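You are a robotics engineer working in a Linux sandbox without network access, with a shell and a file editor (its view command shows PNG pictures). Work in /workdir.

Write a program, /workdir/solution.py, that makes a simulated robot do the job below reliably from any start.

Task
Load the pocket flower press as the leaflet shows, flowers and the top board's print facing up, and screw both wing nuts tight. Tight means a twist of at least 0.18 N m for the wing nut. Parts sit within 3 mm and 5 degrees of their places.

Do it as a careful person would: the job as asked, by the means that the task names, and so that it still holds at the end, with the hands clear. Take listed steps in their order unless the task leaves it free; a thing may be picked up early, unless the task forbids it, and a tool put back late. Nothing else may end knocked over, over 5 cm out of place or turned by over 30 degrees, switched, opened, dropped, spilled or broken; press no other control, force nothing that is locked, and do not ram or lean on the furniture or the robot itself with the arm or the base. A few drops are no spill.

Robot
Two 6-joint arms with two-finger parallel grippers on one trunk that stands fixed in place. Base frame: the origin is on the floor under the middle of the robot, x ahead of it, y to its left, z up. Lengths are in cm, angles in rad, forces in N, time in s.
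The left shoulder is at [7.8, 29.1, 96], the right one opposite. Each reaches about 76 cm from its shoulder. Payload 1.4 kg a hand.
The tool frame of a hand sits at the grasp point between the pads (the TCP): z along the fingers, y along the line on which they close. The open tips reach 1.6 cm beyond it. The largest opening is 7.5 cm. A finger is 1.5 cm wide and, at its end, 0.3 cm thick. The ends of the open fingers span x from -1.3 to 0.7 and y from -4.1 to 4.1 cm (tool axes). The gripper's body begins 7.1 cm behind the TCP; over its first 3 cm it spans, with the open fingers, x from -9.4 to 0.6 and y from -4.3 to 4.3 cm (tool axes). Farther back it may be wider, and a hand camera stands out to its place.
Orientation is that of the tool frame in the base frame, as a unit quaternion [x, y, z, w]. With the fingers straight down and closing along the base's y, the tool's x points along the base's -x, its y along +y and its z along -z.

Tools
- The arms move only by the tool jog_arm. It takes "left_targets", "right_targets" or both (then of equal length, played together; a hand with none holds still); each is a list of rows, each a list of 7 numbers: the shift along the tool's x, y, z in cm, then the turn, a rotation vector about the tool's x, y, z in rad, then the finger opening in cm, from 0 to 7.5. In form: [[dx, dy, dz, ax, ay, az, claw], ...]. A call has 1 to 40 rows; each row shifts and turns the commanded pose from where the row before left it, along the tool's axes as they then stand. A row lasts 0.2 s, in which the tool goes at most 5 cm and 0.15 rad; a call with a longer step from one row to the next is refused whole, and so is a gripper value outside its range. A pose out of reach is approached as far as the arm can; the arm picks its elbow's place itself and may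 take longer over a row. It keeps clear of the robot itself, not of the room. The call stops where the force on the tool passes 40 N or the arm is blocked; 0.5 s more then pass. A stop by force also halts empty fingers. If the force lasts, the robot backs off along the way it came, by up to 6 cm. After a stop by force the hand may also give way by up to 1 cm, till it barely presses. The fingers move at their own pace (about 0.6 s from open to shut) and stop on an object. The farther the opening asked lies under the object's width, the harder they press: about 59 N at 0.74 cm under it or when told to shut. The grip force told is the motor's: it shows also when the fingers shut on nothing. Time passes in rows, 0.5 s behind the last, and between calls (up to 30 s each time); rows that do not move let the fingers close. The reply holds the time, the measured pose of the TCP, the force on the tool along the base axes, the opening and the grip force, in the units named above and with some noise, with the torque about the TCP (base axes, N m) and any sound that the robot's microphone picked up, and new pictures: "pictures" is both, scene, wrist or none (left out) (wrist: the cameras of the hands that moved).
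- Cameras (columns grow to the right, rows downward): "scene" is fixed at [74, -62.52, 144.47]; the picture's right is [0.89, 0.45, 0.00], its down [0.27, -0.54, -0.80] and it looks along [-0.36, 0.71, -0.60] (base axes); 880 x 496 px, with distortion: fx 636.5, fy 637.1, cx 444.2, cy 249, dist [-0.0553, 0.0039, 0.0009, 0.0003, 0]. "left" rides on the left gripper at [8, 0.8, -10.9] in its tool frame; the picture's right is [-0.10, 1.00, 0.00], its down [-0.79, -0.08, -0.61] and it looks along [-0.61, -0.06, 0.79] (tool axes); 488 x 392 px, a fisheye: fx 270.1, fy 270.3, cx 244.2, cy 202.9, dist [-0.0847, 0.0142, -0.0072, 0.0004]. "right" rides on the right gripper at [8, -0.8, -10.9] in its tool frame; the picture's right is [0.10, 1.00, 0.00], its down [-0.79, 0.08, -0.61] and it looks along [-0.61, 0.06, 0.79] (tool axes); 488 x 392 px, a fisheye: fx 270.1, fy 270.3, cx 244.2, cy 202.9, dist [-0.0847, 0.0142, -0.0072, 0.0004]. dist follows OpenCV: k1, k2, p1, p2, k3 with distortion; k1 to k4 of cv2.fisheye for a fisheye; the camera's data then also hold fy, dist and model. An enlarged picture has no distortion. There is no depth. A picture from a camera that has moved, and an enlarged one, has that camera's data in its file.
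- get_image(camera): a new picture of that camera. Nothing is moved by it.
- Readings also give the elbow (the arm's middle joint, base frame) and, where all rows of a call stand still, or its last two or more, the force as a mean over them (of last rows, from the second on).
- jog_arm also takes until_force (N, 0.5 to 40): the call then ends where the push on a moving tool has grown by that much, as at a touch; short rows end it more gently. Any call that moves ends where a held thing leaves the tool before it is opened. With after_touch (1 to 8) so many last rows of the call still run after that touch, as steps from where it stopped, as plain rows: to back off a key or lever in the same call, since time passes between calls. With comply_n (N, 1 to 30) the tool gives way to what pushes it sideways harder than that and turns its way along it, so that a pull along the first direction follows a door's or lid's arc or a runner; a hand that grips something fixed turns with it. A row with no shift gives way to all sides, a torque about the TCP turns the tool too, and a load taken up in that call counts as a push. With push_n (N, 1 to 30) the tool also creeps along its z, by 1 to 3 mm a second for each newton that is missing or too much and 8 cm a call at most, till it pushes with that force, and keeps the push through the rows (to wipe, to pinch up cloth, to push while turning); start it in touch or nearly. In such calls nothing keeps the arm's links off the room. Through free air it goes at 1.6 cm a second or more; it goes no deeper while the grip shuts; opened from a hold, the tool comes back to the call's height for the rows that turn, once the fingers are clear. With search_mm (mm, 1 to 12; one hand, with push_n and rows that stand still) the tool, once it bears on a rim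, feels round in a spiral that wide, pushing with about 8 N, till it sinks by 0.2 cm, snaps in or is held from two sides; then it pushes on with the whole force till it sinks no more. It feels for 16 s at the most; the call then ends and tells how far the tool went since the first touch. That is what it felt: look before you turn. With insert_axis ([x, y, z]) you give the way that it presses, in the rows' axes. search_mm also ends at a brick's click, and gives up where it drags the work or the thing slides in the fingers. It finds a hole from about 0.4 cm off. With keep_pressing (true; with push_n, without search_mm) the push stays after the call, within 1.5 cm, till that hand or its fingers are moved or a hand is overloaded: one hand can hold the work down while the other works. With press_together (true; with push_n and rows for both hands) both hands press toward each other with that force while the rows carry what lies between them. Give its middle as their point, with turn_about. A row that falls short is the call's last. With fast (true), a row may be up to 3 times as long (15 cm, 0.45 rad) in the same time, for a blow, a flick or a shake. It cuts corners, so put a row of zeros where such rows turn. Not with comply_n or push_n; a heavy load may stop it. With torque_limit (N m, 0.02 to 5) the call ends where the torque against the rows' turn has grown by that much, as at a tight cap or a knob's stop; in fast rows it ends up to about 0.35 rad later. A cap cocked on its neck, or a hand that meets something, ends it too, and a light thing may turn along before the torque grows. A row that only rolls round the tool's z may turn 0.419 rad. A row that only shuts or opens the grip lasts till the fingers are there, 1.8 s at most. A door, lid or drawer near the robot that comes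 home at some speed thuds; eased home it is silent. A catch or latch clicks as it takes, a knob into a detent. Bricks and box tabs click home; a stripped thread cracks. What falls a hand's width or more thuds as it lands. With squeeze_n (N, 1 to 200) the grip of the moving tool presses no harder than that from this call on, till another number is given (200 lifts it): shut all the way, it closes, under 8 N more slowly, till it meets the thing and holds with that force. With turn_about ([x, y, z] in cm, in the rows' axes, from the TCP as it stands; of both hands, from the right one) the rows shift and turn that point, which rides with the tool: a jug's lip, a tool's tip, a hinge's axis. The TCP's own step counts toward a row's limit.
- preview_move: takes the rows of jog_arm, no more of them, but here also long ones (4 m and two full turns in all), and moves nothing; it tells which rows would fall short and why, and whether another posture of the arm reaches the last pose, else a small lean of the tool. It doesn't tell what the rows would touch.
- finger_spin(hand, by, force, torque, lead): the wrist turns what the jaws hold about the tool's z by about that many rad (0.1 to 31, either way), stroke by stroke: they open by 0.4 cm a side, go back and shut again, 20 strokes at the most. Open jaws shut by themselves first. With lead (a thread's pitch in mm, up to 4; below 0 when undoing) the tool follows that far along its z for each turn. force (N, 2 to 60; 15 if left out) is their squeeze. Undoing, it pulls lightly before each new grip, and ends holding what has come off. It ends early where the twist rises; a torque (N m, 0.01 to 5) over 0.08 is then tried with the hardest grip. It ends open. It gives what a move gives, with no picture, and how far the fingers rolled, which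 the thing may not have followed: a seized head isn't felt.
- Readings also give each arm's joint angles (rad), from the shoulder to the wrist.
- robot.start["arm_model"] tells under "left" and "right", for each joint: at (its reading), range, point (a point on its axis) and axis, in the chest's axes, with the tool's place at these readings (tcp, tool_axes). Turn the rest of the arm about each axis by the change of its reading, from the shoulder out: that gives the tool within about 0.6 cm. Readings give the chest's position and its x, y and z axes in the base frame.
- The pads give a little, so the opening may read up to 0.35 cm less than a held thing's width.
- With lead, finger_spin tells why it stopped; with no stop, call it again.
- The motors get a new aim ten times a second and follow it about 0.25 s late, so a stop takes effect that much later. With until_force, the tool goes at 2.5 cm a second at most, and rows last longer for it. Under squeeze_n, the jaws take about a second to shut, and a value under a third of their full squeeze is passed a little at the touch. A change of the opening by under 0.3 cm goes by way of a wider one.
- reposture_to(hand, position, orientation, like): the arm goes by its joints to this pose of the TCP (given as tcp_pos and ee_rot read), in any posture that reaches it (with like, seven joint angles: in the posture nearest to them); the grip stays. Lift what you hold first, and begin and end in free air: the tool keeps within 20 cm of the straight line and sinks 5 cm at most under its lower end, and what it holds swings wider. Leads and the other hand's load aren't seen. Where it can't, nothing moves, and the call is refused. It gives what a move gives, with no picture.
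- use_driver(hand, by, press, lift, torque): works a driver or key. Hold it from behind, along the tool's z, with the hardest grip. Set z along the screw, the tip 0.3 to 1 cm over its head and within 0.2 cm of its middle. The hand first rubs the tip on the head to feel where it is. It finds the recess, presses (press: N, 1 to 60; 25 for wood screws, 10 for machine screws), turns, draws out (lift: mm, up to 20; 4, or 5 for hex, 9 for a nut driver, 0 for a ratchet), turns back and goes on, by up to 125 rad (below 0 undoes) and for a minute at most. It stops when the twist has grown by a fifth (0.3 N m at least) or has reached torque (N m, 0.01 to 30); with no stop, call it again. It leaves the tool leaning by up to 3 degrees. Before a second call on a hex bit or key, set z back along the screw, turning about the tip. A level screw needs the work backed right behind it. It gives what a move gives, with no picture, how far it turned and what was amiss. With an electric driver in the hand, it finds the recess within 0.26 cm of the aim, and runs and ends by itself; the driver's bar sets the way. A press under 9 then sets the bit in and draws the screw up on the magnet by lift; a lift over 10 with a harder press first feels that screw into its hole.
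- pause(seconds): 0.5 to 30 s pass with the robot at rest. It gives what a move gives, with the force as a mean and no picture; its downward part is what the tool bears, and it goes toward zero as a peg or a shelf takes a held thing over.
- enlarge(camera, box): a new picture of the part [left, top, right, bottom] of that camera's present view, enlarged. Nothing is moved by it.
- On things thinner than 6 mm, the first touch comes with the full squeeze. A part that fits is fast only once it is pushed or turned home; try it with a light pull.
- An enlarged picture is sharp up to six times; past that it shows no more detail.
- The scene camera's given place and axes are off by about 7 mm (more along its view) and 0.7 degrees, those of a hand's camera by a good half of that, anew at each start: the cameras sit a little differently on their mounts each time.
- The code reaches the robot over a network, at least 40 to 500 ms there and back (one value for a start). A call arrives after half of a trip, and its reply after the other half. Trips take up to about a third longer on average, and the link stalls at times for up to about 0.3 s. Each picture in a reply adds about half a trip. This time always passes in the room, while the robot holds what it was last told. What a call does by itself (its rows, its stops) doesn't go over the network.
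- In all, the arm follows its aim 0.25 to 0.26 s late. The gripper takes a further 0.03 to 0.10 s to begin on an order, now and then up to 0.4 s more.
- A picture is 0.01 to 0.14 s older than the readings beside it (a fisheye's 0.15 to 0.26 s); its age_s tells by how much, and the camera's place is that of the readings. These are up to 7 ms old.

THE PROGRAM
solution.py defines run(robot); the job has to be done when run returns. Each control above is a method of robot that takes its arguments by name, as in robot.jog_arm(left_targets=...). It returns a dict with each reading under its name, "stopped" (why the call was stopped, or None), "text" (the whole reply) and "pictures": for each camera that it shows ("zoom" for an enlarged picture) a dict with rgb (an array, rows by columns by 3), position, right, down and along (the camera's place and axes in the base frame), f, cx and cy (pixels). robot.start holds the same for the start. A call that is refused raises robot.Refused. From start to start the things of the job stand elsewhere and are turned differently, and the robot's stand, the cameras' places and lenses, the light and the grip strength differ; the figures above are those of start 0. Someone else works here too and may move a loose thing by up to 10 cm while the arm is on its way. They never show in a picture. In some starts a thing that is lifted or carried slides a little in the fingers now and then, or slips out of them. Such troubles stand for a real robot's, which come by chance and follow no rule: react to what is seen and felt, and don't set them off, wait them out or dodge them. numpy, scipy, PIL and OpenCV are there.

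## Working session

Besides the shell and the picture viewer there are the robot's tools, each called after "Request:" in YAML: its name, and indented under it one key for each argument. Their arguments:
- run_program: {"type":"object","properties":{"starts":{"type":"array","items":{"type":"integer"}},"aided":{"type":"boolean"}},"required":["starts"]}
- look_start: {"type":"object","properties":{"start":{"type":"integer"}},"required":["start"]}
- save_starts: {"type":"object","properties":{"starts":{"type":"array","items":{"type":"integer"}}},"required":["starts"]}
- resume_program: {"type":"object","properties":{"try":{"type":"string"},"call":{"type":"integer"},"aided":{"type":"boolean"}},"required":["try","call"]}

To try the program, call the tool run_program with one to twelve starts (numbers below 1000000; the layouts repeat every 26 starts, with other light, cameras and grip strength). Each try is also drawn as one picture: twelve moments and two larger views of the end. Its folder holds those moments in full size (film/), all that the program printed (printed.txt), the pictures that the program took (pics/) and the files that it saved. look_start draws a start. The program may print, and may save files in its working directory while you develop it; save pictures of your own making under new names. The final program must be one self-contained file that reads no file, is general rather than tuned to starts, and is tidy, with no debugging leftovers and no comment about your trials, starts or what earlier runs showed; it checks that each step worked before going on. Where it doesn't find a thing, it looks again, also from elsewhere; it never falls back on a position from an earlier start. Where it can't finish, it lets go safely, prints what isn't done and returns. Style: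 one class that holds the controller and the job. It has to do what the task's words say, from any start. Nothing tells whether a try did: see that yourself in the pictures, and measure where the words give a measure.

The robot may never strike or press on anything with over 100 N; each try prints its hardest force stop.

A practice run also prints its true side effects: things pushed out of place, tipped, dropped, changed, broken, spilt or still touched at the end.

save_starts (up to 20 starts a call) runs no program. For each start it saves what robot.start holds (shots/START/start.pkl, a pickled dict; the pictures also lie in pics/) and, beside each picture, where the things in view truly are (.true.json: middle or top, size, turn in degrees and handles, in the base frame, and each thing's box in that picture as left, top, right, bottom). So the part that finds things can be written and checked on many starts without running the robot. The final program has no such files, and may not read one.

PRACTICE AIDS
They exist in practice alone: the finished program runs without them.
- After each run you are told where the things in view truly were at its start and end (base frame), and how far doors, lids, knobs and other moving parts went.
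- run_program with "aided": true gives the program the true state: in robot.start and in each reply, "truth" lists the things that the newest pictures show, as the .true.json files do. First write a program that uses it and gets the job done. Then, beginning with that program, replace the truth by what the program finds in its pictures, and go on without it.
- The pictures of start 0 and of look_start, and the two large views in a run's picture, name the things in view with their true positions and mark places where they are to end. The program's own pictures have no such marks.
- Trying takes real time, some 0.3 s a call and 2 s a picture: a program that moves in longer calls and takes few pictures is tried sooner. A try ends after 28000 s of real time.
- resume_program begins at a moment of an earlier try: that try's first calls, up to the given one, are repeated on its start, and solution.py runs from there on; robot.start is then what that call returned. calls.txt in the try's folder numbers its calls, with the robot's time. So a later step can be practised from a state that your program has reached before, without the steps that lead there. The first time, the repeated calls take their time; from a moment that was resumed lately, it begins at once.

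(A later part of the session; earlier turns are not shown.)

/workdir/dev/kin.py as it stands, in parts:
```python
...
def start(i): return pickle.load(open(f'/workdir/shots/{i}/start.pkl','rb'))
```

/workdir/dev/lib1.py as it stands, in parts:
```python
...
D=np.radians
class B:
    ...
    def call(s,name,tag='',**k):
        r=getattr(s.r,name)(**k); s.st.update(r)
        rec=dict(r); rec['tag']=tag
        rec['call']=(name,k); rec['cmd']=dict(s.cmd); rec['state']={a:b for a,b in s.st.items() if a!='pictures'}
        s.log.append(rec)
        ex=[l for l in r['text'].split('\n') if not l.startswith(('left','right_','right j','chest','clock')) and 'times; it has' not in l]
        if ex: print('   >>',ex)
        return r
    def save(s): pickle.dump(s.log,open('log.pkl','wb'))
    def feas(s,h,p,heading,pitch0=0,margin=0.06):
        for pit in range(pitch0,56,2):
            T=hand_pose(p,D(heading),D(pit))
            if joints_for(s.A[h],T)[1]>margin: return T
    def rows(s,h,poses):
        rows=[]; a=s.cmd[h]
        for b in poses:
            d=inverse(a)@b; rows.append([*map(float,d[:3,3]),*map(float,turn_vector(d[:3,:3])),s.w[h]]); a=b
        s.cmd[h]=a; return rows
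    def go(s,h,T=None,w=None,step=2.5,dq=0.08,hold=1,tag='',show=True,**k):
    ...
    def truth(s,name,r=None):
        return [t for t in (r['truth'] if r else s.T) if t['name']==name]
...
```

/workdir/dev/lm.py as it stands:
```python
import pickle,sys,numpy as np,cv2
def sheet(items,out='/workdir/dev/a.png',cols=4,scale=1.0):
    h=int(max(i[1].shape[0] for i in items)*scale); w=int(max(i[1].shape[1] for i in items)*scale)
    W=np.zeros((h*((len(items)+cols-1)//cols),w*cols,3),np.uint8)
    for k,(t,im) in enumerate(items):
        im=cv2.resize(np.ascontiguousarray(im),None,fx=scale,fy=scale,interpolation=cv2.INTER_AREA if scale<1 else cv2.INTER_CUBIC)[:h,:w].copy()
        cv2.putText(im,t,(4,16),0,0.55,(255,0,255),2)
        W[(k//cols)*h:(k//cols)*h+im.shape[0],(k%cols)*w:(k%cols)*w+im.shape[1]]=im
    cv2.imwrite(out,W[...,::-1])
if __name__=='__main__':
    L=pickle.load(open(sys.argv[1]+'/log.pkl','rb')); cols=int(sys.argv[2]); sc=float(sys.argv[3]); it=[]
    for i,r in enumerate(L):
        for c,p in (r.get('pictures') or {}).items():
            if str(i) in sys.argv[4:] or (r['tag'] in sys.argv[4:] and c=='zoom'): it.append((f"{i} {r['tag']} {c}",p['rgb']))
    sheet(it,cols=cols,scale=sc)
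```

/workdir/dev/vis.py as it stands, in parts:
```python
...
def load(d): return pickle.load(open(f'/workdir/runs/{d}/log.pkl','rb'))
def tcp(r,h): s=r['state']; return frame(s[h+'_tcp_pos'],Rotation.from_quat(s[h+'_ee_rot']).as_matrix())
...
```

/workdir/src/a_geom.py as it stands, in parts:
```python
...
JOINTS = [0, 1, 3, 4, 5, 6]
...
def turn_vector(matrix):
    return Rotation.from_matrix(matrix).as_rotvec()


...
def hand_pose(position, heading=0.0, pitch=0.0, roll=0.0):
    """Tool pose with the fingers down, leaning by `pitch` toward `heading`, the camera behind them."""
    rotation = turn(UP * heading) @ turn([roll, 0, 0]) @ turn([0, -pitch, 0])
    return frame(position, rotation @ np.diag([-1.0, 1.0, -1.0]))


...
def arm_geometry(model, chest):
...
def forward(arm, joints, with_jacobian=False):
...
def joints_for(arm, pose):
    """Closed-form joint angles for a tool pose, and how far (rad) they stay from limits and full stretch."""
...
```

```bash
cd /workdir; ls; ls src dev runs; cat src/a_geom.py src/b_cam.py
```

```text
dev
pics
runs
shots
solution.py
src
start0
dev:
a.png
e1.py
e2.py
e3.py
jt.py
kin.py
leaf.py
lib0.py
lib1.py
lm.py
m0.png
m12.png
m18.png
m24.png
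m6.png
mont.py
moves.py
obs.pkl
obs2.pkl
reach.py
t1.py
t2.py
t3.py
t4.py
t5.py
t_ik.py
vis.py

runs:
003_start0
004_start0
005_start0
005_start13
005_start3
005_start6
006_start2
006_start21
006_start4

src:
a_geom.py
b_cam.py
c_fit.py
d_shapes.py
import time
from types import SimpleNamespace as Record

import cv2
import numpy as np
from scipy import ndimage
from scipy.optimize import least_squares
from scipy.spatial.transform import Rotation

UP = np.array([0.0, 0.0, 1.0])
JOINTS = [0, 1, 3, 4, 5, 6]


def unit(v):
    return v / np.maximum(np.linalg.norm(v, axis=-1, keepdims=True), 1e-12)


def wrap(angle, period=2 * np.pi):
    return (angle + period / 2) % period - period / 2


def turn(vector):
    """Rotation matrix of a rotation vector."""
    return cv2.Rodrigues(np.asarray(vector, float))[0]


def turn_vector(matrix):
    return Rotation.from_matrix(matrix).as_rotvec()


def frame(position=(0, 0, 0), rotation=None):
    pose = np.eye(4)
    pose[:3, 3] = position
    if rotation is not None:
        pose[:3, :3] = rotation
    return pose


def inverse(pose):
    return frame(-pose[:3, :3].T @ pose[:3, 3], pose[:3, :3].T)


def apply(pose, points):
    return np.asarray(points, float) @ pose[:3, :3].T + pose[:3, 3]


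def level(position, yaw):
    return frame(position, turn(UP * yaw))


def yaw_of(pose):
    return np.arctan2(pose[1, 0], pose[0, 0])


def shifted(pose, offset):
    return frame(pose[:3, 3] + offset, pose[:3, :3])


def hand_pose(position, heading=0.0, pitch=0.0, roll=0.0):
    """Tool pose with the fingers down, leaning by `pitch` toward `heading`, the camera behind them."""
    rotation = turn(UP * heading) @ turn([roll, 0, 0]) @ turn([0, -pitch, 0])
    return frame(position, rotation @ np.diag([-1.0, 1.0, -1.0]))


def angle_about(axis, a, b):
    return np.arctan2(axis @ np.cross(a, b), a @ b - (a @ axis) * (b @ axis))


def arm_geometry(model, chest):
    arm = Record(at=np.array(model["at"])[JOINTS], limits=np.array(model["range"])[JOINTS],
                 points=np.array(model["point"])[JOINTS] + chest, axes=unit(np.array(model["axis"])[JOINTS]),
                 tool=frame(np.array(model["tcp"]) + chest,
                            Rotation.from_matrix(np.array(model["tool_axes"]).T).as_matrix()))
    arm.wrist = arm.points[5] + arm.axes[5] * ((arm.points[4] - arm.points[5]) @ arm.axes[5])
    return arm


def forward(arm, joints, with_jacobian=False):
    pose, points, axes = np.eye(4), [], []
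    for point, axis, angle in zip(arm.points, arm.axes, joints - arm.at):
        points.append(apply(pose, point))
        axes.append(pose[:3, :3] @ axis)
        rotation = turn(axis * angle)
        pose = pose @ frame(point - rotation @ point, rotation)
    pose = pose @ arm.tool
    if with_jacobian:
        return pose, np.vstack([np.cross(axes, pose[:3, 3] - np.array(points)).T, np.array(axes).T])
    return pose


def joints_for(arm, pose):
    """Closed-form joint angles for a tool pose, and how far (rad) they stay from limits and full stretch."""
    (foot, shoulder, elbow, hinge), (swivel, pitch, _, _, tilt, roll) = arm.points[:4], arm.axes
    move = pose @ inverse(arm.tool)
    wrist = apply(move, arm.wrist)
    q1 = angle_about(swivel, arm.wrist - foot, wrist - foot)
    back = turn(-swivel * q1)
    wrist, rotation = foot + back @ (wrist - foot), back @ move[:3, :3]
    tilt_now = unit(np.cross(pitch, rotation @ roll)) * np.sign(tilt @ np.cross(pitch, roll))
    total = angle_about(pitch, tilt, tilt_now)
    lean = turn(pitch * total)
    q5 = angle_about(tilt_now, lean @ roll, rotation @ roll)
    q6 = angle_about(roll, tilt, turn(-tilt * q5) @ lean.T @ rotation @ tilt)
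    span = wrist - lean @ (arm.wrist - hinge) - shoulder
    upper, lower = elbow - shoulder, hinge - elbow
    a, b = np.linalg.norm(upper), np.linalg.norm(lower)
    cosine = (span @ span - a * a - b * b) / (2 * a * b)
    bend = np.arccos(np.clip(cosine, -1, 1))
    q3 = bend - angle_about(pitch, upper, lower)
    q2 = angle_about(pitch, upper + turn(pitch * q3) @ lower, span)
    joints = arm.at + [q1, q2, q3, wrap(total - q2 - q3), q5, q6]
    joints[5] = wrap(joints[5])
    stretch = (0.985 - cosine) * 2
    return joints, min(stretch, np.min(joints - arm.limits[:, 0]), np.min(arm.limits[:, 1] - joints))


def lens(view, x, y):
    """Distorted image-plane coordinates of the ideal ones."""
    r2 = x * x + y * y
    if view.model == "fisheye":
        radius = np.sqrt(r2) + 1e-12
        angle = np.arctan(radius)
        scale = angle * np.polyval([*view.dist[3::-1], 1.0], angle ** 2) / radius
        return x * scale, y * scale
    if view.model == "radial":
        k1, k2, p1, p2, k3 = view.dist
        r2 = np.minimum(r2, 1.5)
        scale = 1 + r2 * (k1 + r2 * (k2 + r2 * k3))
        return (x * scale + 2 * p1 * x * y + p2 * (r2 + 2 * x * x),
                y * scale + 2 * p2 * x * y + p1 * (r2 + 2 * y * y))
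    return x, y


def make_view(picture):
    """A camera with its picture as brightness and two colour channels, all logarithmic."""
    axes = np.column_stack([picture["right"], picture["down"], picture["along"]])
    view = Record(pose=frame(picture["position"], Rotation.from_matrix(axes).as_matrix()),
                  focal=np.array([picture["f"], picture.get("fy", picture["f"])]),
                  centre=np.array([picture["cx"], picture["cy"]]), model=picture.get("model"),
                  dist=picture.get("dist"), size=np.array(picture["rgb"].shape[1::-1]), rgb=picture["rgb"])
    red, green, blue = np.log(picture["rgb"].astype(np.float32) + 12).transpose(2, 0, 1)
    view.image = np.dstack([(red + 2 * green + blue) / 4, red - green, green - blue])
    return view


def project(view, points):
    local = (np.asarray(points, float) - view.pose[:3, 3]) @ view.pose[:3, :3]
    depth = np.maximum(local[..., 2], 1e-3)
    return np.stack(lens(view, local[..., 0] / depth, local[..., 1] / depth), -1) * view.focal + view.centre


def ray(view, pixels):
    wanted = (np.asarray(pixels, float) - view.centre) / view.focal
    ideal = wanted.copy()
    for _ in range(40 if view.model else 0):
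        ideal += wanted - np.stack(lens(view, ideal[..., 0], ideal[..., 1]), -1)
    return unit(np.concatenate([ideal, np.ones_like(ideal[..., :1])], -1)) @ view.pose[:3, :3].T


def on_plane(view, pixels, height):
    direction = ray(view, pixels)
    return view.pose[:3, 3] + direction * (height - view.pose[2, 3]) / direction[..., 2:]
```

```bash
cd /workdir; cat src/c_fit.py src/d_shapes.py; cat dev/lib1.py; cat dev/vis.py
```

```text
# An outline is an array of rows: point (3), tangent (3), outward direction (3), plain band behind it (cm), weight.
def line(start, end, outward, band=0.0, weight=1.0, spacing=0.25):
    start, end = np.asarray(start, float), np.asarray(end, float)
    count = max(2, int(np.linalg.norm(end - start) / spacing))
    points = start + np.outer((np.arange(count) + 0.5) / count, end - start)
    return np.hstack([points, np.tile([*unit(end - start), *outward, band, weight], (count, 1))])


def arc(centre, radius, count, band=0.0, weight=1.0, sense=1, facing=None, limit=0.15):
    """A level circle, or the part of it that faces one way; sense -1 makes it the rim of a hole."""
    angles = (np.arange(count) + 0.5) * 2 * np.pi / count
    radial = np.column_stack([np.cos(angles), np.sin(angles), np.zeros(count)])
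    rows = np.hstack([centre + radius * radial, np.cross(UP, radial), sense * radial, np.tile([band, weight], (count, 1))])
    return rows if facing is None else rows[radial[:, :2] @ unit(facing[:2]) > limit]


def cylinder_sides(eye, foot, radius, height, weight=1.0, spacing=0.2):
    side = unit(np.cross(UP, eye - foot))
    return np.vstack([line(foot + s * side * radius, foot + s * side * radius + UP * height, s * side, 0, weight, spacing)
                      for s in (1, -1)])


def slab(eye, length, width, thickness, band=0.3, spacing=0.25):
    """Edges of a plate whose top face is centred on the origin."""
    edges = []
    for outward, half, along in (((1, 0, 0), length / 2, width), ((-1, 0, 0), length / 2, width),
                                 ((0, 1, 0), width / 2, length), ((0, -1, 0), width / 2, length)):
        outward = np.array(outward, float)
        middle, reach = outward * half, np.cross(UP, outward) * (along / 2 - 0.2)
        step = spacing * (1.0 if along == width else 1.5)
        side_shows = thickness * (eye - middle) @ outward / max(eye[2], 1.0)
        if side_shows > 0.015:
            low = middle - UP * thickness
            edges.append(line(low - reach, low + reach, outward, 0.0 if side_shows > 0.1 else band, 0.5, step))
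        if not 0.015 < side_shows <= 0.1:
            edges.append(line(middle - reach, middle + reach, outward, band, 1.0 if side_shows <= 0.1 else 0.6, step))
    return np.vstack(edges)


def moved(outline, pose):
    rotation = pose[:3, :3].T
    return np.hstack([apply(pose, outline[:, :3]), outline[:, 3:6] @ rotation, outline[:, 6:9] @ rotation, outline[:, 9:]])


def nudged(pose, step):
    return pose @ frame(step[:3], turn(step[3:]))


def sample(image, pixels):
    pixels = np.asarray(pixels, np.float32)
    flat = pixels.reshape(-1, pixels.shape[-2], 2)
    values = cv2.remap(image, flat[..., 0], flat[..., 1], cv2.INTER_LINEAR, borderMode=cv2.BORDER_REPLICATE)
    return values.reshape(pixels.shape[:-1] + image.shape[2:])


def edge_profiles(view, outline, pose, reach, hidden):
    """Edge strength across each outline point, and how the point moves across its edge with the pose."""
    def pixels(points, at=pose):
        return project(view, apply(at, points))

    points = outline[:, :3]
    here = pixels(points)
    tangent = unit(pixels(points + 0.01 * outline[:, 3:6]) - here)
    normal = tangent[:, ::-1] * [1, -1]
    scale = np.sum((pixels(points + 0.01 * outline[:, 6:9]) - here) * normal, 1) / 0.01
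    normal *= np.where(scale < 0, -1, 1)[:, None]
    seen = np.all((here > 3) & (here < view.size - 4), 1)
    if hidden is not None:
        seen &= sample(hidden, here[None])[0] < 0.05
    if seen.sum() < 4:
        return None
    slopes = np.column_stack([np.sum((pixels(points, nudged(pose, step)) - here) * normal, 1) / 1e-3
                              for step in np.eye(6) * 1e-3])
    here, tangent, normal, scale, slopes, outline = (a[seen] for a in (here, tangent, normal, scale, slopes, outline))
    margin = 16
    offsets = np.arange(-reach - margin, reach + margin + 1)
    grid = here[:, None] + normal[:, None] * offsets[None, :, None]
    profile = np.mean([sample(view.image, grid + tangent[:, None] * k) for k in (-2, -1, 0, 1, 2)], 0)
    change = ndimage.gaussian_filter1d(profile, 1.0, axis=1, order=1) * [1.0, 1.8, 1.5]
    steepness = np.linalg.norm(change, axis=2)
    strength = steepness ** 2 / (steepness ** 2 + 0.03 ** 2)
    if hidden is not None:
        strength *= sample(hidden, grid) < 0.05
    total = np.cumsum(strength, 1)
    band = np.clip(outline[:, 9] * np.abs(scale), 2, margin - 5).astype(int)[:, None]
    index = np.arange(margin, margin + 2 * reach + 1)[None].repeat(len(here), 0)
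    behind = (np.take_along_axis(total, index - 4, 1) - np.take_along_axis(total, index - 4 - band, 1)) / band
    merit = strength[:, margin:-margin] * (1 - np.minimum(1.5 * behind, 0.9) * (outline[:, 9:10] > 0))
    left, middle, right = (steepness[:, margin + k:steepness.shape[1] - margin + k] for k in (-1, 0, 1))
    merit = np.where((middle >= left) & (middle > right), merit, 0.0)
    exact = offsets[margin:-margin] + 0.5 * (right - left) / np.maximum(2 * middle - left - right, 1e-9)
    best = np.argsort(-merit, 1)[:, :5]
    return slopes, np.take_along_axis(exact, best, 1), np.take_along_axis(merit, best, 1), outline[:, 10]


def solve_edges(slopes, offsets, merit, weight, information, pull, draws):
    """The pose step that puts most outline points on edges: random minimal sets, then reweighted least squares."""
    count = len(slopes)

    def support(steps, width):
        miss = offsets[None] - (steps @ slopes.T)[:, :, None]
        near = merit[None] * np.exp(-0.5 * (miss / width) ** 2)
        pick = near.argmax(2)
        return near.max(2), offsets[np.arange(count)[None], pick]

    def score(steps, width):
        return support(steps, width)[0] @ weight - 0.5 * np.einsum("ki,ij,kj->k", steps - pull, information, steps - pull)

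    steps = np.zeros((1, 6))
    if draws:
        random = np.random.default_rng(0)
        leverage = np.einsum("ni,ij,nj->n", slopes, np.linalg.inv(slopes.T @ slopes + information), slopes)
        chance = (merit ** 3 * leverage[:, None]).ravel() + 1e-12
        rows, columns = np.divmod(random.choice(chance.size, (draws, 7), p=chance / chance.sum()), merit.shape[1])
        a = slopes[rows]
        right = np.einsum("kni,kn->ki", a, offsets[rows, columns]) + information @ pull
        steps = np.vstack([steps, np.linalg.solve(a.transpose(0, 2, 1) @ a + information, right[..., None])[..., 0]])
        steps = steps[np.argsort(-score(steps, 2.5))[:24]]
    for width in (2.5, 2.0, 1.5, 1.2, 1.0, 0.8, 0.8):
        near, target = support(steps, width)
        weighted = (near * weight)[:, :, None] * slopes[None]
        normal = weighted.transpose(0, 2, 1) @ slopes + information
        steps = np.linalg.solve(normal, (np.einsum("kni,kn->ki", weighted, target) + information @ pull)[..., None])[..., 0]
    best = np.argmax(score(steps, 1.0))
    return steps[best], support(steps[best:best + 1], 1.2)[0][0], normal[best]


def fit_shape(views, shape, guess, spread, reaches=(24, 8, 4)):
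    """Fit a shape's outline to pictures. `spread` holds the guess's doubt along and about the shape's own axes.

    Returns the pose, the share of the outline that lies on edges, and the remaining doubt.
    """
    information, pose = np.diag(1 / np.square(spread)), guess
    for reach in reaches:
        parts = [edge_profiles(view, shape(apply(inverse(pose), view.pose[:3, 3])), pose, reach, getattr(view, "hidden", None))
                 for view in views]
        parts = [part for part in parts if part is not None]
        if not parts:
            return Record(pose=guess, quality=0.0, doubt=np.array(spread, float), count=0)
        slopes, offsets, merit, weight = (np.concatenate(a) for a in zip(*parts))
        back = inverse(pose) @ guess
        pull = np.r_[back[:3, 3], turn_vector(back[:3, :3])]
        step, near, normal = solve_edges(slopes, offsets, merit, weight, information, pull, 1500 if reach > 5 else 0)
        pose = nudged(pose, step)
    return Record(pose=pose, quality=near @ weight / weight.sum(), doubt=np.sqrt(np.diag(np.linalg.inv(normal))), count=len(near))


# The kit's measures in cm. Each shape's origin is the middle of its top face, x along its length.
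TABLE = 76.0
LENGTH, WIDTH = 16.0, 5.2
HOLE_X, HOLE_RADIUS = 6.6, 0.4
BASE_TOP, BASE_PLATE, BOLT_HEIGHT, BOLT_RADIUS = 2.2, 1.2, 3.6, 0.3


def bolt_shape(eye, x, bare_from=0.0, weight=2.0):
    foot = np.array([x, 0.0, bare_from])
    tip = np.array([x, 0.0, BOLT_HEIGHT])
    away = tip - eye
    steep = abs(away[2]) > np.hypot(*away[:2])
    edges = [arc(tip - UP * 0.1, BOLT_RADIUS, 20, 0, weight, facing=away) if steep
             else arc(tip, BOLT_RADIUS - 0.1, 16, 0, weight, facing=away, limit=0.4),
             arc(foot, BOLT_RADIUS, 20, 0, weight, facing=-away)]
    if np.hypot(*away[:2]) > 0.12 * abs(away[2]) and bare_from < BOLT_HEIGHT - 0.3:
        edges.append(cylinder_sides(eye, foot, BOLT_RADIUS, BOLT_HEIGHT - 0.1 - bare_from, weight / 2))
    return np.vstack(edges)


def base_shape(eye):
    edges = [slab(eye, LENGTH - 0.04, WIDTH - 0.04, BASE_PLATE)]
    for x in (-HOLE_X, HOLE_X):
        edges.append(bolt_shape(eye, x))
    return np.vstack(edges)
import pickle
np.set_printoptions(precision=2,suppress=True,linewidth=200)
D=np.radians
class B:
    def __init__(s,robot):
        s.r=robot; s.st=dict(robot.start); s.log=[]; s.cmd={}; s.w={}; s.A={}
        for h in ('left','right'):
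            s.cmd[h]=s.pose(h); s.w[h]=min(7.5,s.st[h+'_width']); s.A[h]=arm_geometry(s.st['arm_model'][h],np.array(s.st['chest position']))
        s.log.append(dict(robot.start,call=('start',{}),tag='start',state={a:b for a,b in s.st.items() if a!='pictures'},cmd=dict(s.cmd)))
        s.T=list(robot.start.get('truth',[]))
    def pose(s,h): return frame(s.st[h+'_tcp_pos'],Rotation.from_quat(s.st[h+'_ee_rot']).as_matrix())
    def call(s,name,tag='',**k):
        r=getattr(s.r,name)(**k); s.st.update(r)
        rec=dict(r); rec['tag']=tag
        rec['call']=(name,k); rec['cmd']=dict(s.cmd); rec['state']={a:b for a,b in s.st.items() if a!='pictures'}
        s.log.append(rec)
        ex=[l for l in r['text'].split('\n') if not l.startswith(('left','right_','right j','chest','clock')) and 'times; it has' not in l]
        if ex: print('   >>',ex)
        return r
    def save(s): pickle.dump(s.log,open('log.pkl','wb'))
    def feas(s,h,p,heading,pitch0=0,margin=0.06):
        for pit in range(pitch0,56,2):
            T=hand_pose(p,D(heading),D(pit))
            if joints_for(s.A[h],T)[1]>margin: return T
    def rows(s,h,poses):
        rows=[]; a=s.cmd[h]
        for b in poses:
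            d=inverse(a)@b; rows.append([*map(float,d[:3,3]),*map(float,turn_vector(d[:3,:3])),s.w[h]]); a=b
        s.cmd[h]=a; return rows
    def go(s,h,T=None,w=None,step=2.5,dq=0.08,hold=1,tag='',show=True,**k):
        T0=s.cmd[h]; T=T0 if T is None else T
        if w is not None: s.w[h]=w
        q0,_=joints_for(s.A[h],T0); q1,m=joints_for(s.A[h],T)
        if m<0: print('UNREACHABLE',tag,m); return
        n=int(max(1,np.ceil(np.linalg.norm(T[:3,3]-T0[:3,3])/step),np.ceil(np.abs(q1-q0).max()/dq))); n=min(n,40-hold)
        poses=[forward(s.A[h],q0+(q1-q0)*(i+1)/n) for i in range(n-1)]+[T]*(1+hold)
        k.setdefault('pictures','none')
        r=s.call('jog_arm',tag,**{h+'_targets':s.rows(h,poses)},**k)
        if show: s.show(h,tag,r)
        return r
    def show(s,h,tag,r):
        T=s.cmd[h]; M=s.pose(h)
        print(len(s.log)-1,tag,h[0],'t',r.get('clock'),'pos',M[:3,3],'err',M[:3,3]-T[:3,3],'rot',np.degrees(turn_vector(M[:3,:3]@T[:3,:3].T)).round(1),'F',s.st[h+'_ft_force'],'T',s.st[h+'_torque'],'w',s.st[h+'_width'],s.st[h+'_finger_force'],r.get('stopped') or '',flush=True)
    def truth(s,name,r=None):
        return [t for t in (r['truth'] if r else s.T) if t['name']==name]
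    def zoom(s,cam,u,v,z,tag=''):
        W,H=(880,496) if cam=='scene' else (488,392)
        return s.call('enlarge',tag,camera=cam,box=[u-W/2/z,v-H/2/z,u+W/2/z,v+H/2/z])
    def aim(s,h,pts,tag='',pad=1.1):
        p=s.r.start['pictures'][h]; v=make_view(p)
        if h!='scene':
            T0=frame(s.r.start[h+'_tcp_pos'],Rotation.from_quat(s.r.start[h+'_ee_rot']).as_matrix())
            v.pose=s.pose(h)@inverse(T0)@v.pose
        uv=project(v,pts); lo,hi=uv.min(0),uv.max(0); c=(lo+hi)/2; r=max(hi-lo)/2*pad
        box=[max(0,c[0]-r),max(0,c[1]-r),min(v.size[0],c[0]+r),min(v.size[1],c[1]+r)]
        if box[2]-box[0]<20 or box[3]-box[1]<20: return
        return s.call('enlarge',tag,camera=h,box=list(map(float,box)))
import glob,pickle,sys
for f in sorted(glob.glob('/workdir/src/[a-f]_*.py')): exec(compile(open(f).read(),f,'exec'))
from lm import sheet
np.set_printoptions(precision=2,suppress=True,linewidth=200)
def draw(view,shape,pose,img=None,col=(255,0,255),k=1):
    img=cv2.resize(view.rgb,None,fx=k,fy=k,interpolation=cv2.INTER_CUBIC) if img is None else img
    o=shape(apply(inverse(pose),view.pose[:3,3]))
    for u,v in (project(view,apply(pose,o[:,:3]))+0.5)*k-0.5:
        if abs(u)<5000 and abs(v)<5000: cv2.circle(img,(int(round(u*8)),int(round(v*8))),6,col,-1,cv2.LINE_AA,3)
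    return img
def load(d): return pickle.load(open(f'/workdir/runs/{d}/log.pkl','rb'))
def tcp(r,h): s=r['state']; return frame(s[h+'_tcp_pos'],Rotation.from_quat(s[h+'_ee_rot']).as_matrix())
def ortho(view,pose,x0,x1,y0,y1,res=0.01,plane='xy',off=0,grid=0.5):
    a,b=np.meshgrid(np.arange(x0,x1,res),np.arange(y1,y0,-res))
    P={'xy':np.dstack([a,b,a*0+off]),'xz':np.dstack([a,a*0+off,b]),'yz':np.dstack([a*0+off,a,b])}[plane]
    im=sample(view.rgb,project(view,apply(pose,P))).copy()
    im=(255*(im/max(np.percentile(im,99),1)).clip(0,1)**0.8).astype(np.uint8)
    for g in np.arange(np.ceil(x0/grid)*grid,x1,grid):
        u=int(round((g-x0)/res)); im[::4,min(u,im.shape[1]-1)]=(0,255,255); cv2.putText(im,'%g'%round(g,2),(u+1,im.shape[0]-3),0,0.35,(255,255,255),1)
    for g in np.arange(np.ceil(y0/grid)*grid,y1,grid):
        v=int(round((y1-g)/res)); im[min(v,im.shape[0]-1),::4]=(0,255,255); cv2.putText(im,'%g'%round(g,2),(1,v-2),0,0.35,(255,255,255),1)
    return im
def png(path):
    import json
    p=json.load(open(path+'.json')); p['rgb']=cv2.imread(path+'.png')[...,::-1].copy(); return make_view(p)
```

View /workdir/start0/pics/000_scene.png

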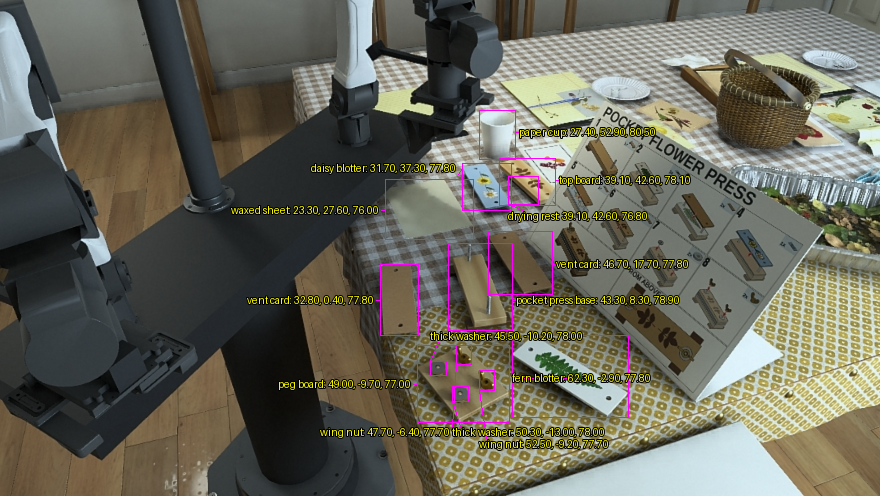

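```bash
cd /workdir/dev; cat > t6.py <<'E'
from vis import *
L=load('006_start2')
s=L[0]
print({k:v for k,v in s.items() if k not in('pictures','arm_model','state','text','truth','cmd')})
print(s['arm_model']['left'])
p=s['pictures']['left']; print({k:v for k,v in p.items() if k!='rgb'})
for h in ('left','right'):
    A=arm_geometry(s['arm_model'][h],np.array(s['chest position']))
    E=[]
    for r in L:
        if r['call'][0]=='jog_arm':
            q=np.array(r['state'][h+'_joint angles'])[JOINTS]
            T=forward(A,q); M=tcp(r,h)
            E.append(np.r_[(M[:3,3]-T[:3,3])*10,turn_vector(M[:3,:3]@T[:3,:3].T)*1000,(joints_for(A,M)[0]-q)*1000])
    E=np.array(E); print(h,E.mean(0),E.std(0))
print(L[5]['text'])
E
python t6.py; cat t4.py | head -70; cat e3.py
```

```text
{'stopped': None, 'clock': 0.0, 'left_tcp_pos': [25.89, 46.3, 101.57], 'left_ee_rot': [-0.002, 1.0, 0.003, 0.002], 'left_ft_force': [-0.3, -0.1, 0.1], 'left_torque': [0.05, 0.05, 0.02], 'left_width': 7.49, 'left_finger_force': 0.1, 'left_joint angles': [-0.59, 0.08, 0.0, 1.599, 1.456, 1.574, -0.586], 'left_elbow': [9.42, 32.29, 122.3], 'right_tcp_pos': [26.43, -45.69, 98.06], 'right_ee_rot': [0.002, 1.0, -0.006, -0.001], 'right_ft_force': [0.1, 0.8, 0.1], 'right_torque': [0.01, -0.01, -0.02], 'right_width': 7.49, 'right_finger_force': 0.0, 'right_joint angles': [-0.559, 0.077, 0.0, 1.744, 1.316, 1.583, -0.553], 'right_elbow': [9.4, -32.11, 122.31], 'chest position': [0.0, 0.0, 96.0], 'chest axes': [[1.0, 0.0, 0.0], [0.0, 1.0, 0.0], [0.0, 0.0, 1.0]], 'call': ('start', {}), 'tag': 'start'}
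{'at': [-0.58957, 0.08081, 0.0, 1.59907, 1.45613, 1.57394, -0.58608], 'range': [[-2.58309, 3.01942], [-1.53589, 2.05949], [0.0, 0.0], [0.03491, 3.05433], [-1.53589, 1.53589], [0.03491, 3.10669], [-2.05949, 2.05949]], 'point': [[6.0, 30.0, -4.09], [7.66, 31.11, 0.0], [7.66, 31.11, 0.0], [9.43, 32.29, 26.31], [30.22, 46.2, 29.61], [33.54, 48.42, 22.23], [30.26, 46.24, 18.68]], 'axis': [[0.0, 0.0, -1.0], [-0.556, 0.8312, 0.0], [0.0, 0.0, 0.0], [-0.556, 0.8312, 0.0], [-0.556, 0.8312, 0.0], [0.8312, 0.556, 0.0056], [-0.003, -0.0057, 1.0]], 'slides': [False, False, False, False, False, False, False], 'tcp': [25.9, 46.3, 5.57], 'tool_axes': [[-1.0, -0.0035, -0.003], [-0.0035, 1.0, 0.0057], [0.003, 0.0057, -1.0]]}
{'position': array([ 17.89,  47.07, 112.45]), 'right': array([0.09, 1.  , 0.01]), 'down': array([ 0.79, -0.08,  0.61]), 'along': array([ 0.61, -0.05, -0.79]), 'f': 270.1, 'cx': 244.2, 'cy': 202.9, 'fy': 270.3, 'dist': array([-0.08,  0.01, -0.01,  0.  ]), 'model': 'fisheye', 'age_s': 0.236}
left [ 0.02 -0.03 -0.02  0.24 -0.04  0.12  0.13  0.06  0.05 -0.31  0.32  0.24] [0.22 0.27 0.26 1.12 1.32 1.04 0.76 1.17 1.54 1.45 0.97 1.1 ]
right [ 0.14 -0.11  0.09  0.18 -0.16 -0.47 -0.04  0.54 -0.77  0.02  0.13  0.41] [0.2  0.26 0.29 1.23 1.1  0.89 0.62 1.29 2.1  1.65 0.98 0.9 ]
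clock: 12.5
left_tcp_pos: [41.45, 6.67, 86.11]
left_ee_rot: [0.482, 0.862, 0.039, 0.151]
left_ft_force: [0.6, -0.8, 1.4]
left_mean force: [0.66, -0.98, 1.47]
left_torque: [0.01, 0.01, -0.04]
left_width: 7.49
left_finger_force: 0.0
left_joint angles: [0.668, 0.548, 0.0, 1.609, 0.698, 1.693, -0.368]
left_elbow: [18.4, 20.3, 118.5]
right_tcp_pos: [22.04, -48.19, 95.09]
right_ee_rot: [0.253, 0.967, -0.002, -0.006]
right_ft_force: [1.6, -1.2, 0.5]
right_mean force: [2.25, -1.23, 0.85]
right_torque: [0.01, 0.08, 0.07]
right_width: 7.49
right_finger_force: 0.0
right_joint angles: [-0.792, 0.061, 0.0, 1.88, 1.208, 1.58, -0.281]
right_elbow: [8.5, -32.61, 122.3]
left joints allow a turn about the tool's z of: [1.745, -2.443]
chest position: [0.0, 0.0, 96.0]
chest axes: [[1.0, 0.0, 0.0], [0.0, 1.0, 0.0], [0.0, 0.0, 1.0]]
from vis import *
O=pickle.load(open('obs.pkl','rb'))
def grav(A,q):
    T,J=forward(A,q,True)
    # moment of a unit weight at hand centre about each joint
    c=apply(T,[-4.2,0,-12]); Jv=J[:3]+np.cross(J[3:].T,c-T[:3,3]).T
    return -Jv[2]
def model(A,r,x,mode):
    q=r['q']; dq=x[:6].copy()
    if 'g' in mode: dq=dq+x[12:18]*grav(A,q)/40
    if 's' in mode: dq=dq+x[18:24]*(q-r['qm'])
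    if 'b' in mode: dq=dq+x[24:30]*np.tanh((r['qc']-q)/0.003)
    M=inverse(r['T'])@r['cam']
    C=forward(A,q+dq)@inverse(forward(A,q))@r['cam']
    return C@frame(x[6:9],turn(x[9:12]))
def solve(A,rows,G,mode):
    def res(x):
        B=G@level([x[30],x[31],0],x[32]); o=[]
        for r in rows:
            E=inverse(B)@model(A,r,x,mode)@r['obs']; o.append(np.r_[E[:3,3],turn_vector(E[:3,:3])*10]/0.05)
        return np.r_[np.ravel(o),x[:6]/.05,x[6:9]/.3,x[9:12]/.007,x[12:18]/.03,x[18:24]/.03,x[24:30]/.01,x[30:32]/.03,x[32]/.005]
    s=least_squares(res,np.zeros(33),loss='soft_l1',x_scale='jac'); e=s.fun[:6*len(rows)].reshape(-1,6)*0.05*[10,10,10,5.7,5.7,5.7]
    return s.x,e
for d,o in O.items():
    L=load(d)
    for h in('left','right'):
        A=arm_geometry(o['start']['arm_model'][h],np.array(o['start']['chest position']))
        al=[r for r in o['rows'] if r['h']==h]; qm=np.mean([r['q'] for r in al],0)
        for r in al: r['qm']=qm; r['qc']=joints_for(A,r['cmd'])[0]; r['q']=joints_for(A,r['T'])[0]
        x,e=solve(A,[r for r in al if r['quality']>0.6],o['G'],'')
        for r in al:
            v=make_view(L[r['i']]['pictures']['zoom']); v.pose=model(A,r,x,'')
            f=fit_shape([v],base_shape,o['G'],[.5,.5,.5,.03,.03,.03],(20,10,4)); r['obs']=inverse(v.pose)@f.pose; r['quality']=f.quality
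        rows=[r for r in al if r['quality']>0.6]
        print(d,h,len(rows),len(al))
        for mode in ('','g','s','b','gsb'):
            x,e=solve(A,rows,o['G'],mode)
            print('  %4s'%mode,'rms mm/deg',np.sqrt((e**2).mean(0)),'off',np.degrees(x[:6]).round(1),'cam',x[6:9],np.degrees(x[9:12]).round(1),*( [np.degrees(x[12:18]).round(1)] if 'g' in mode else []),*([x[18:24]*100] if 's' in mode else []),*([x[24:30]*1000] if 'b' in mode else []))
pickle.dump(O,open('obs2.pkl','wb'))
def run(robot):
    b=B(robot)
    t=b.truth('pocket press base')[0]; c=np.array(t['centre']); y=(t['yaw']+90)%180-90
    G=level([c[0],c[1],78.2],D(y)); pts=apply(G,[(i*9.5,j*4.5,k) for i in(-1,1) for j in(-1,1) for k in (0,2)])
    P=lambda c,z:np.array([c[0],c[1],z])
    rng=np.random.default_rng(1)
    try:
        b.go('right',hand_pose([22,-48,95],D(-30)),show=False)
        for h,hd0,park in (('left',y,hand_pose([26,38,95],D(10))),('right',35,hand_pose([22,-48,95],D(-30)))):
            b.go(h,b.feas(h,P(c,90)+([-6,5,0] if h=='left' else [-6,-8,0]),hd0),show=False)
            n=0
            for k in range(3000):
                hd=hd0+(rng.uniform(-85,60) if h=='left' else rng.uniform(-110,85))
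                T=hand_pose(P(c,rng.uniform(85,90))+np.r_[rng.uniform(-6,1,1),rng.uniform(-4,2,1),0],D(hd),D(rng.uniform(-8,25)),D(rng.uniform(-15,15)))
                q,m=joints_for(b.A[h],T)
                loc=apply(inverse(T),G[:3,3])
                if m<0.08 or abs(loc[1])>3.5 or loc[0]<0 or loc[0]>6: continue
                q0=joints_for(b.A[h],b.cmd[h])[0]
                if abs(q[5]-q0[5])>1.2: continue
                b.go(h,T,show=False,hold=2); b.aim(h,pts,'v'+h); n+=1
                if n>=18: break
            if h=='left':
                T=b.feas(h,P(c,85),y,4); b.go(h,T,show=False)
                for d in [(0,0,0),(.4,0,0),(.8,0,0),(.4,0,0),(0,0,0),(0,.4,0),(0,.8,0),(0,.4,0),(0,0,0),(0,0,.5),(0,0,1),(0,0,.5),(0,0,0)]:
                    b.go(h,shifted(T,d),show=False,hold=2); b.aim(h,pts,'fine')
                sc=robot.start['pictures']['scene']['position']; az=np.degrees(np.arctan2(*(P(c,0)-sc)[1::-1]))
                for hd in (az-90,az-180):
                    T=b.feas(h,P(c,87)+[-6,2,0],hd)
                    if T is None: continue
                    b.go(h,T,w=3,show=False,hold=3); b.aim('scene',apply(b.pose(h),[(-4,-4,3),(4,4,3),(-4,4,-4),(4,-4,-4)]),'finger')
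                    b.aim('scene',apply(b.pose(h),[(-14,-8,3),(12,8,3),(-14,8,-30),(12,-8,-30)]),'hand')
                b.go(h,w=7.5,show=False)
            b.go(h,park,show=False)
    finally: b.save()
```

```bash
cd /workdir; cat > dev/e4.py <<'E'
def run(robot):
    import os
    print(os.getcwd(), os.path.exists('/workdir/runs/006_start2/log.pkl'), os.listdir('.'))
    b=B(robot); h='left'
    t=b.truth('pocket press base')[0]; c=np.array(t['centre']); y=(t['yaw']+90)%180-90
    try:
        b.go('right',hand_pose([22,-48,95],D(-30)),show=False)
        b.go(h,b.feas(h,np.array([c[0]-6,c[1]+5,92]),y),show=False)
        b.go(h,b.feas(h,np.array([c[0],c[1],87]),y,4),show=False,hold=3)
        A=b.A[h]; q=joints_for(A,b.cmd[h])[0]
        for j in range(6):
            st=[.002,.004,.004,.003,.003,.003][j]
            for s in [1]*10+[-1]*20+[1]*14+[-1]*4:
                q[j]+=s*st
                b.call('jog_arm','j%d'%j,**{h+'_targets':b.rows(h,[forward(A,q)])},pictures='none')
        for k in range(4): b.call('pause','pause',seconds=2)
    finally: b.save()
E
cat src/a_geom.py src/b_cam.py dev/lib1.py dev/e4.py > solution.py
python - <<'E'
import pickle,numpy as np
for i in range(26):
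    s=pickle.load(open(f'/workdir/shots/{i}/start.pkl','rb'))
    print(i,s['chest position'],np.array(s['chest axes']).ravel().tolist() if i<3 or abs(np.array(s['chest axes'])-np.eye(3)).max()>0 else '',s['left_tcp_pos'],s['right_tcp_pos'])
print(s['pictures']['left']['along'].tolist(),s['pictures']['left']['position'].tolist())
E
```

```text
0 [-0.01, 0.02, 96.0] [1.0, 0.0, 0.0, 0.0, 1.0, 0.0, 0.0, 0.0, 1.0] [29.26, 16.56, 98.37] [27.27, -44.74, 97.99]
1 [-0.01, -0.0, 96.0] [1.0, 0.0, 0.0, 0.0, 1.0, 0.0, 0.0, 0.0, 1.0] [28.21, 43.28, 98.15] [23.86, -48.85, 101.89]
2 [0.0, 0.0, 96.0] [1.0, 0.0, 0.0, 0.0, 1.0, 0.0, 0.0, 0.0, 1.0] [25.89, 46.3, 101.57] [26.43, -45.69, 98.06]
3 [-0.0, 0.01, 95.97]  [26.37, 7.64, 98.36] [33.13, -21.45, 98.43]
4 [-0.01, 0.0, 96.01]  [31.5, 11.38, 98.39] [33.12, -21.3, 98.4]
5 [0.01, -0.0, 96.01]  [31.54, 10.95, 98.4] [28.53, -17.13, 102.17]
6 [0.01, -0.01, 96.0]  [31.13, 24.21, 98.29] [29.97, -40.16, 98.03]
7 [-0.01, 0.01, 96.0]  [31.14, 11.79, 98.42] [28.75, -16.86, 98.34]
8 [0.0, 0.0, 96.02]  [30.05, 14.39, 98.37] [26.64, -45.49, 98.07]
9 [-0.01, 0.02, 96.0]  [25.54, 9.59, 100.48] [25.64, -46.71, 102.74]
10 [0.0, 0.01, 95.99]  [30.01, 14.29, 98.38] [26.78, -45.76, 98.28]
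11 [-0.0, 0.01, 96.01]  [26.98, 4.81, 98.45] [31.3, -23.99, 98.38]
12 [-0.0, 0.01, 95.99]  [26.6, 6.51, 98.38] [32.75, -21.87, 98.34]
13 [-0.01, -0.0, 95.99]  [30.43, 13.56, 98.39] [25.39, -47.42, 98.23]
14 [-0.01, 0.01, 96.0]  [25.46, 9.51, 100.78] [24.94, -47.43, 102.03]
15 [-0.0, 0.0, 96.0]  [30.96, 12.06, 98.41] [26.92, -45.66, 98.19]
16 [-0.0, 0.0, 96.0]  [26.01, 8.61, 100.55] [27.92, -18.24, 102.01]
17 [-0.01, 0.01, 96.01]  [31.08, 12.58, 98.39] [24.44, -11.99, 103.04]
18 [-0.0, -0.0, 95.99]  [31.2, 12.36, 98.36] [28.65, -17.04, 98.31]
19 [0.01, -0.02, 95.99]  [25.09, 10.49, 102.53] [26.7, -45.56, 100.99]
20 [0.0, 0.0, 96.01]  [31.37, 11.83, 98.34] [28.65, -16.91, 102.15]
21 [0.0, -0.01, 96.0]  [31.53, 11.49, 98.41] [28.89, -16.69, 102.9]
22 [0.01, 0.01, 96.02]  [30.96, 12.16, 98.37] [24.87, -47.87, 98.32]
23 [0.01, 0.01, 95.99]  [30.63, 12.92, 98.39] [29.23, -16.07, 101.08]
24 [-0.02, 0.0, 96.0]  [26.23, 8.31, 101.18] [28.01, -17.98, 101.87]
25 [-0.0, 0.0, 95.99]  [26.28, 45.91, 98.16] [26.22, -46.49, 98.2]
[0.6093, -0.0481, -0.7915] [18.32, 46.46, 109.1]
```

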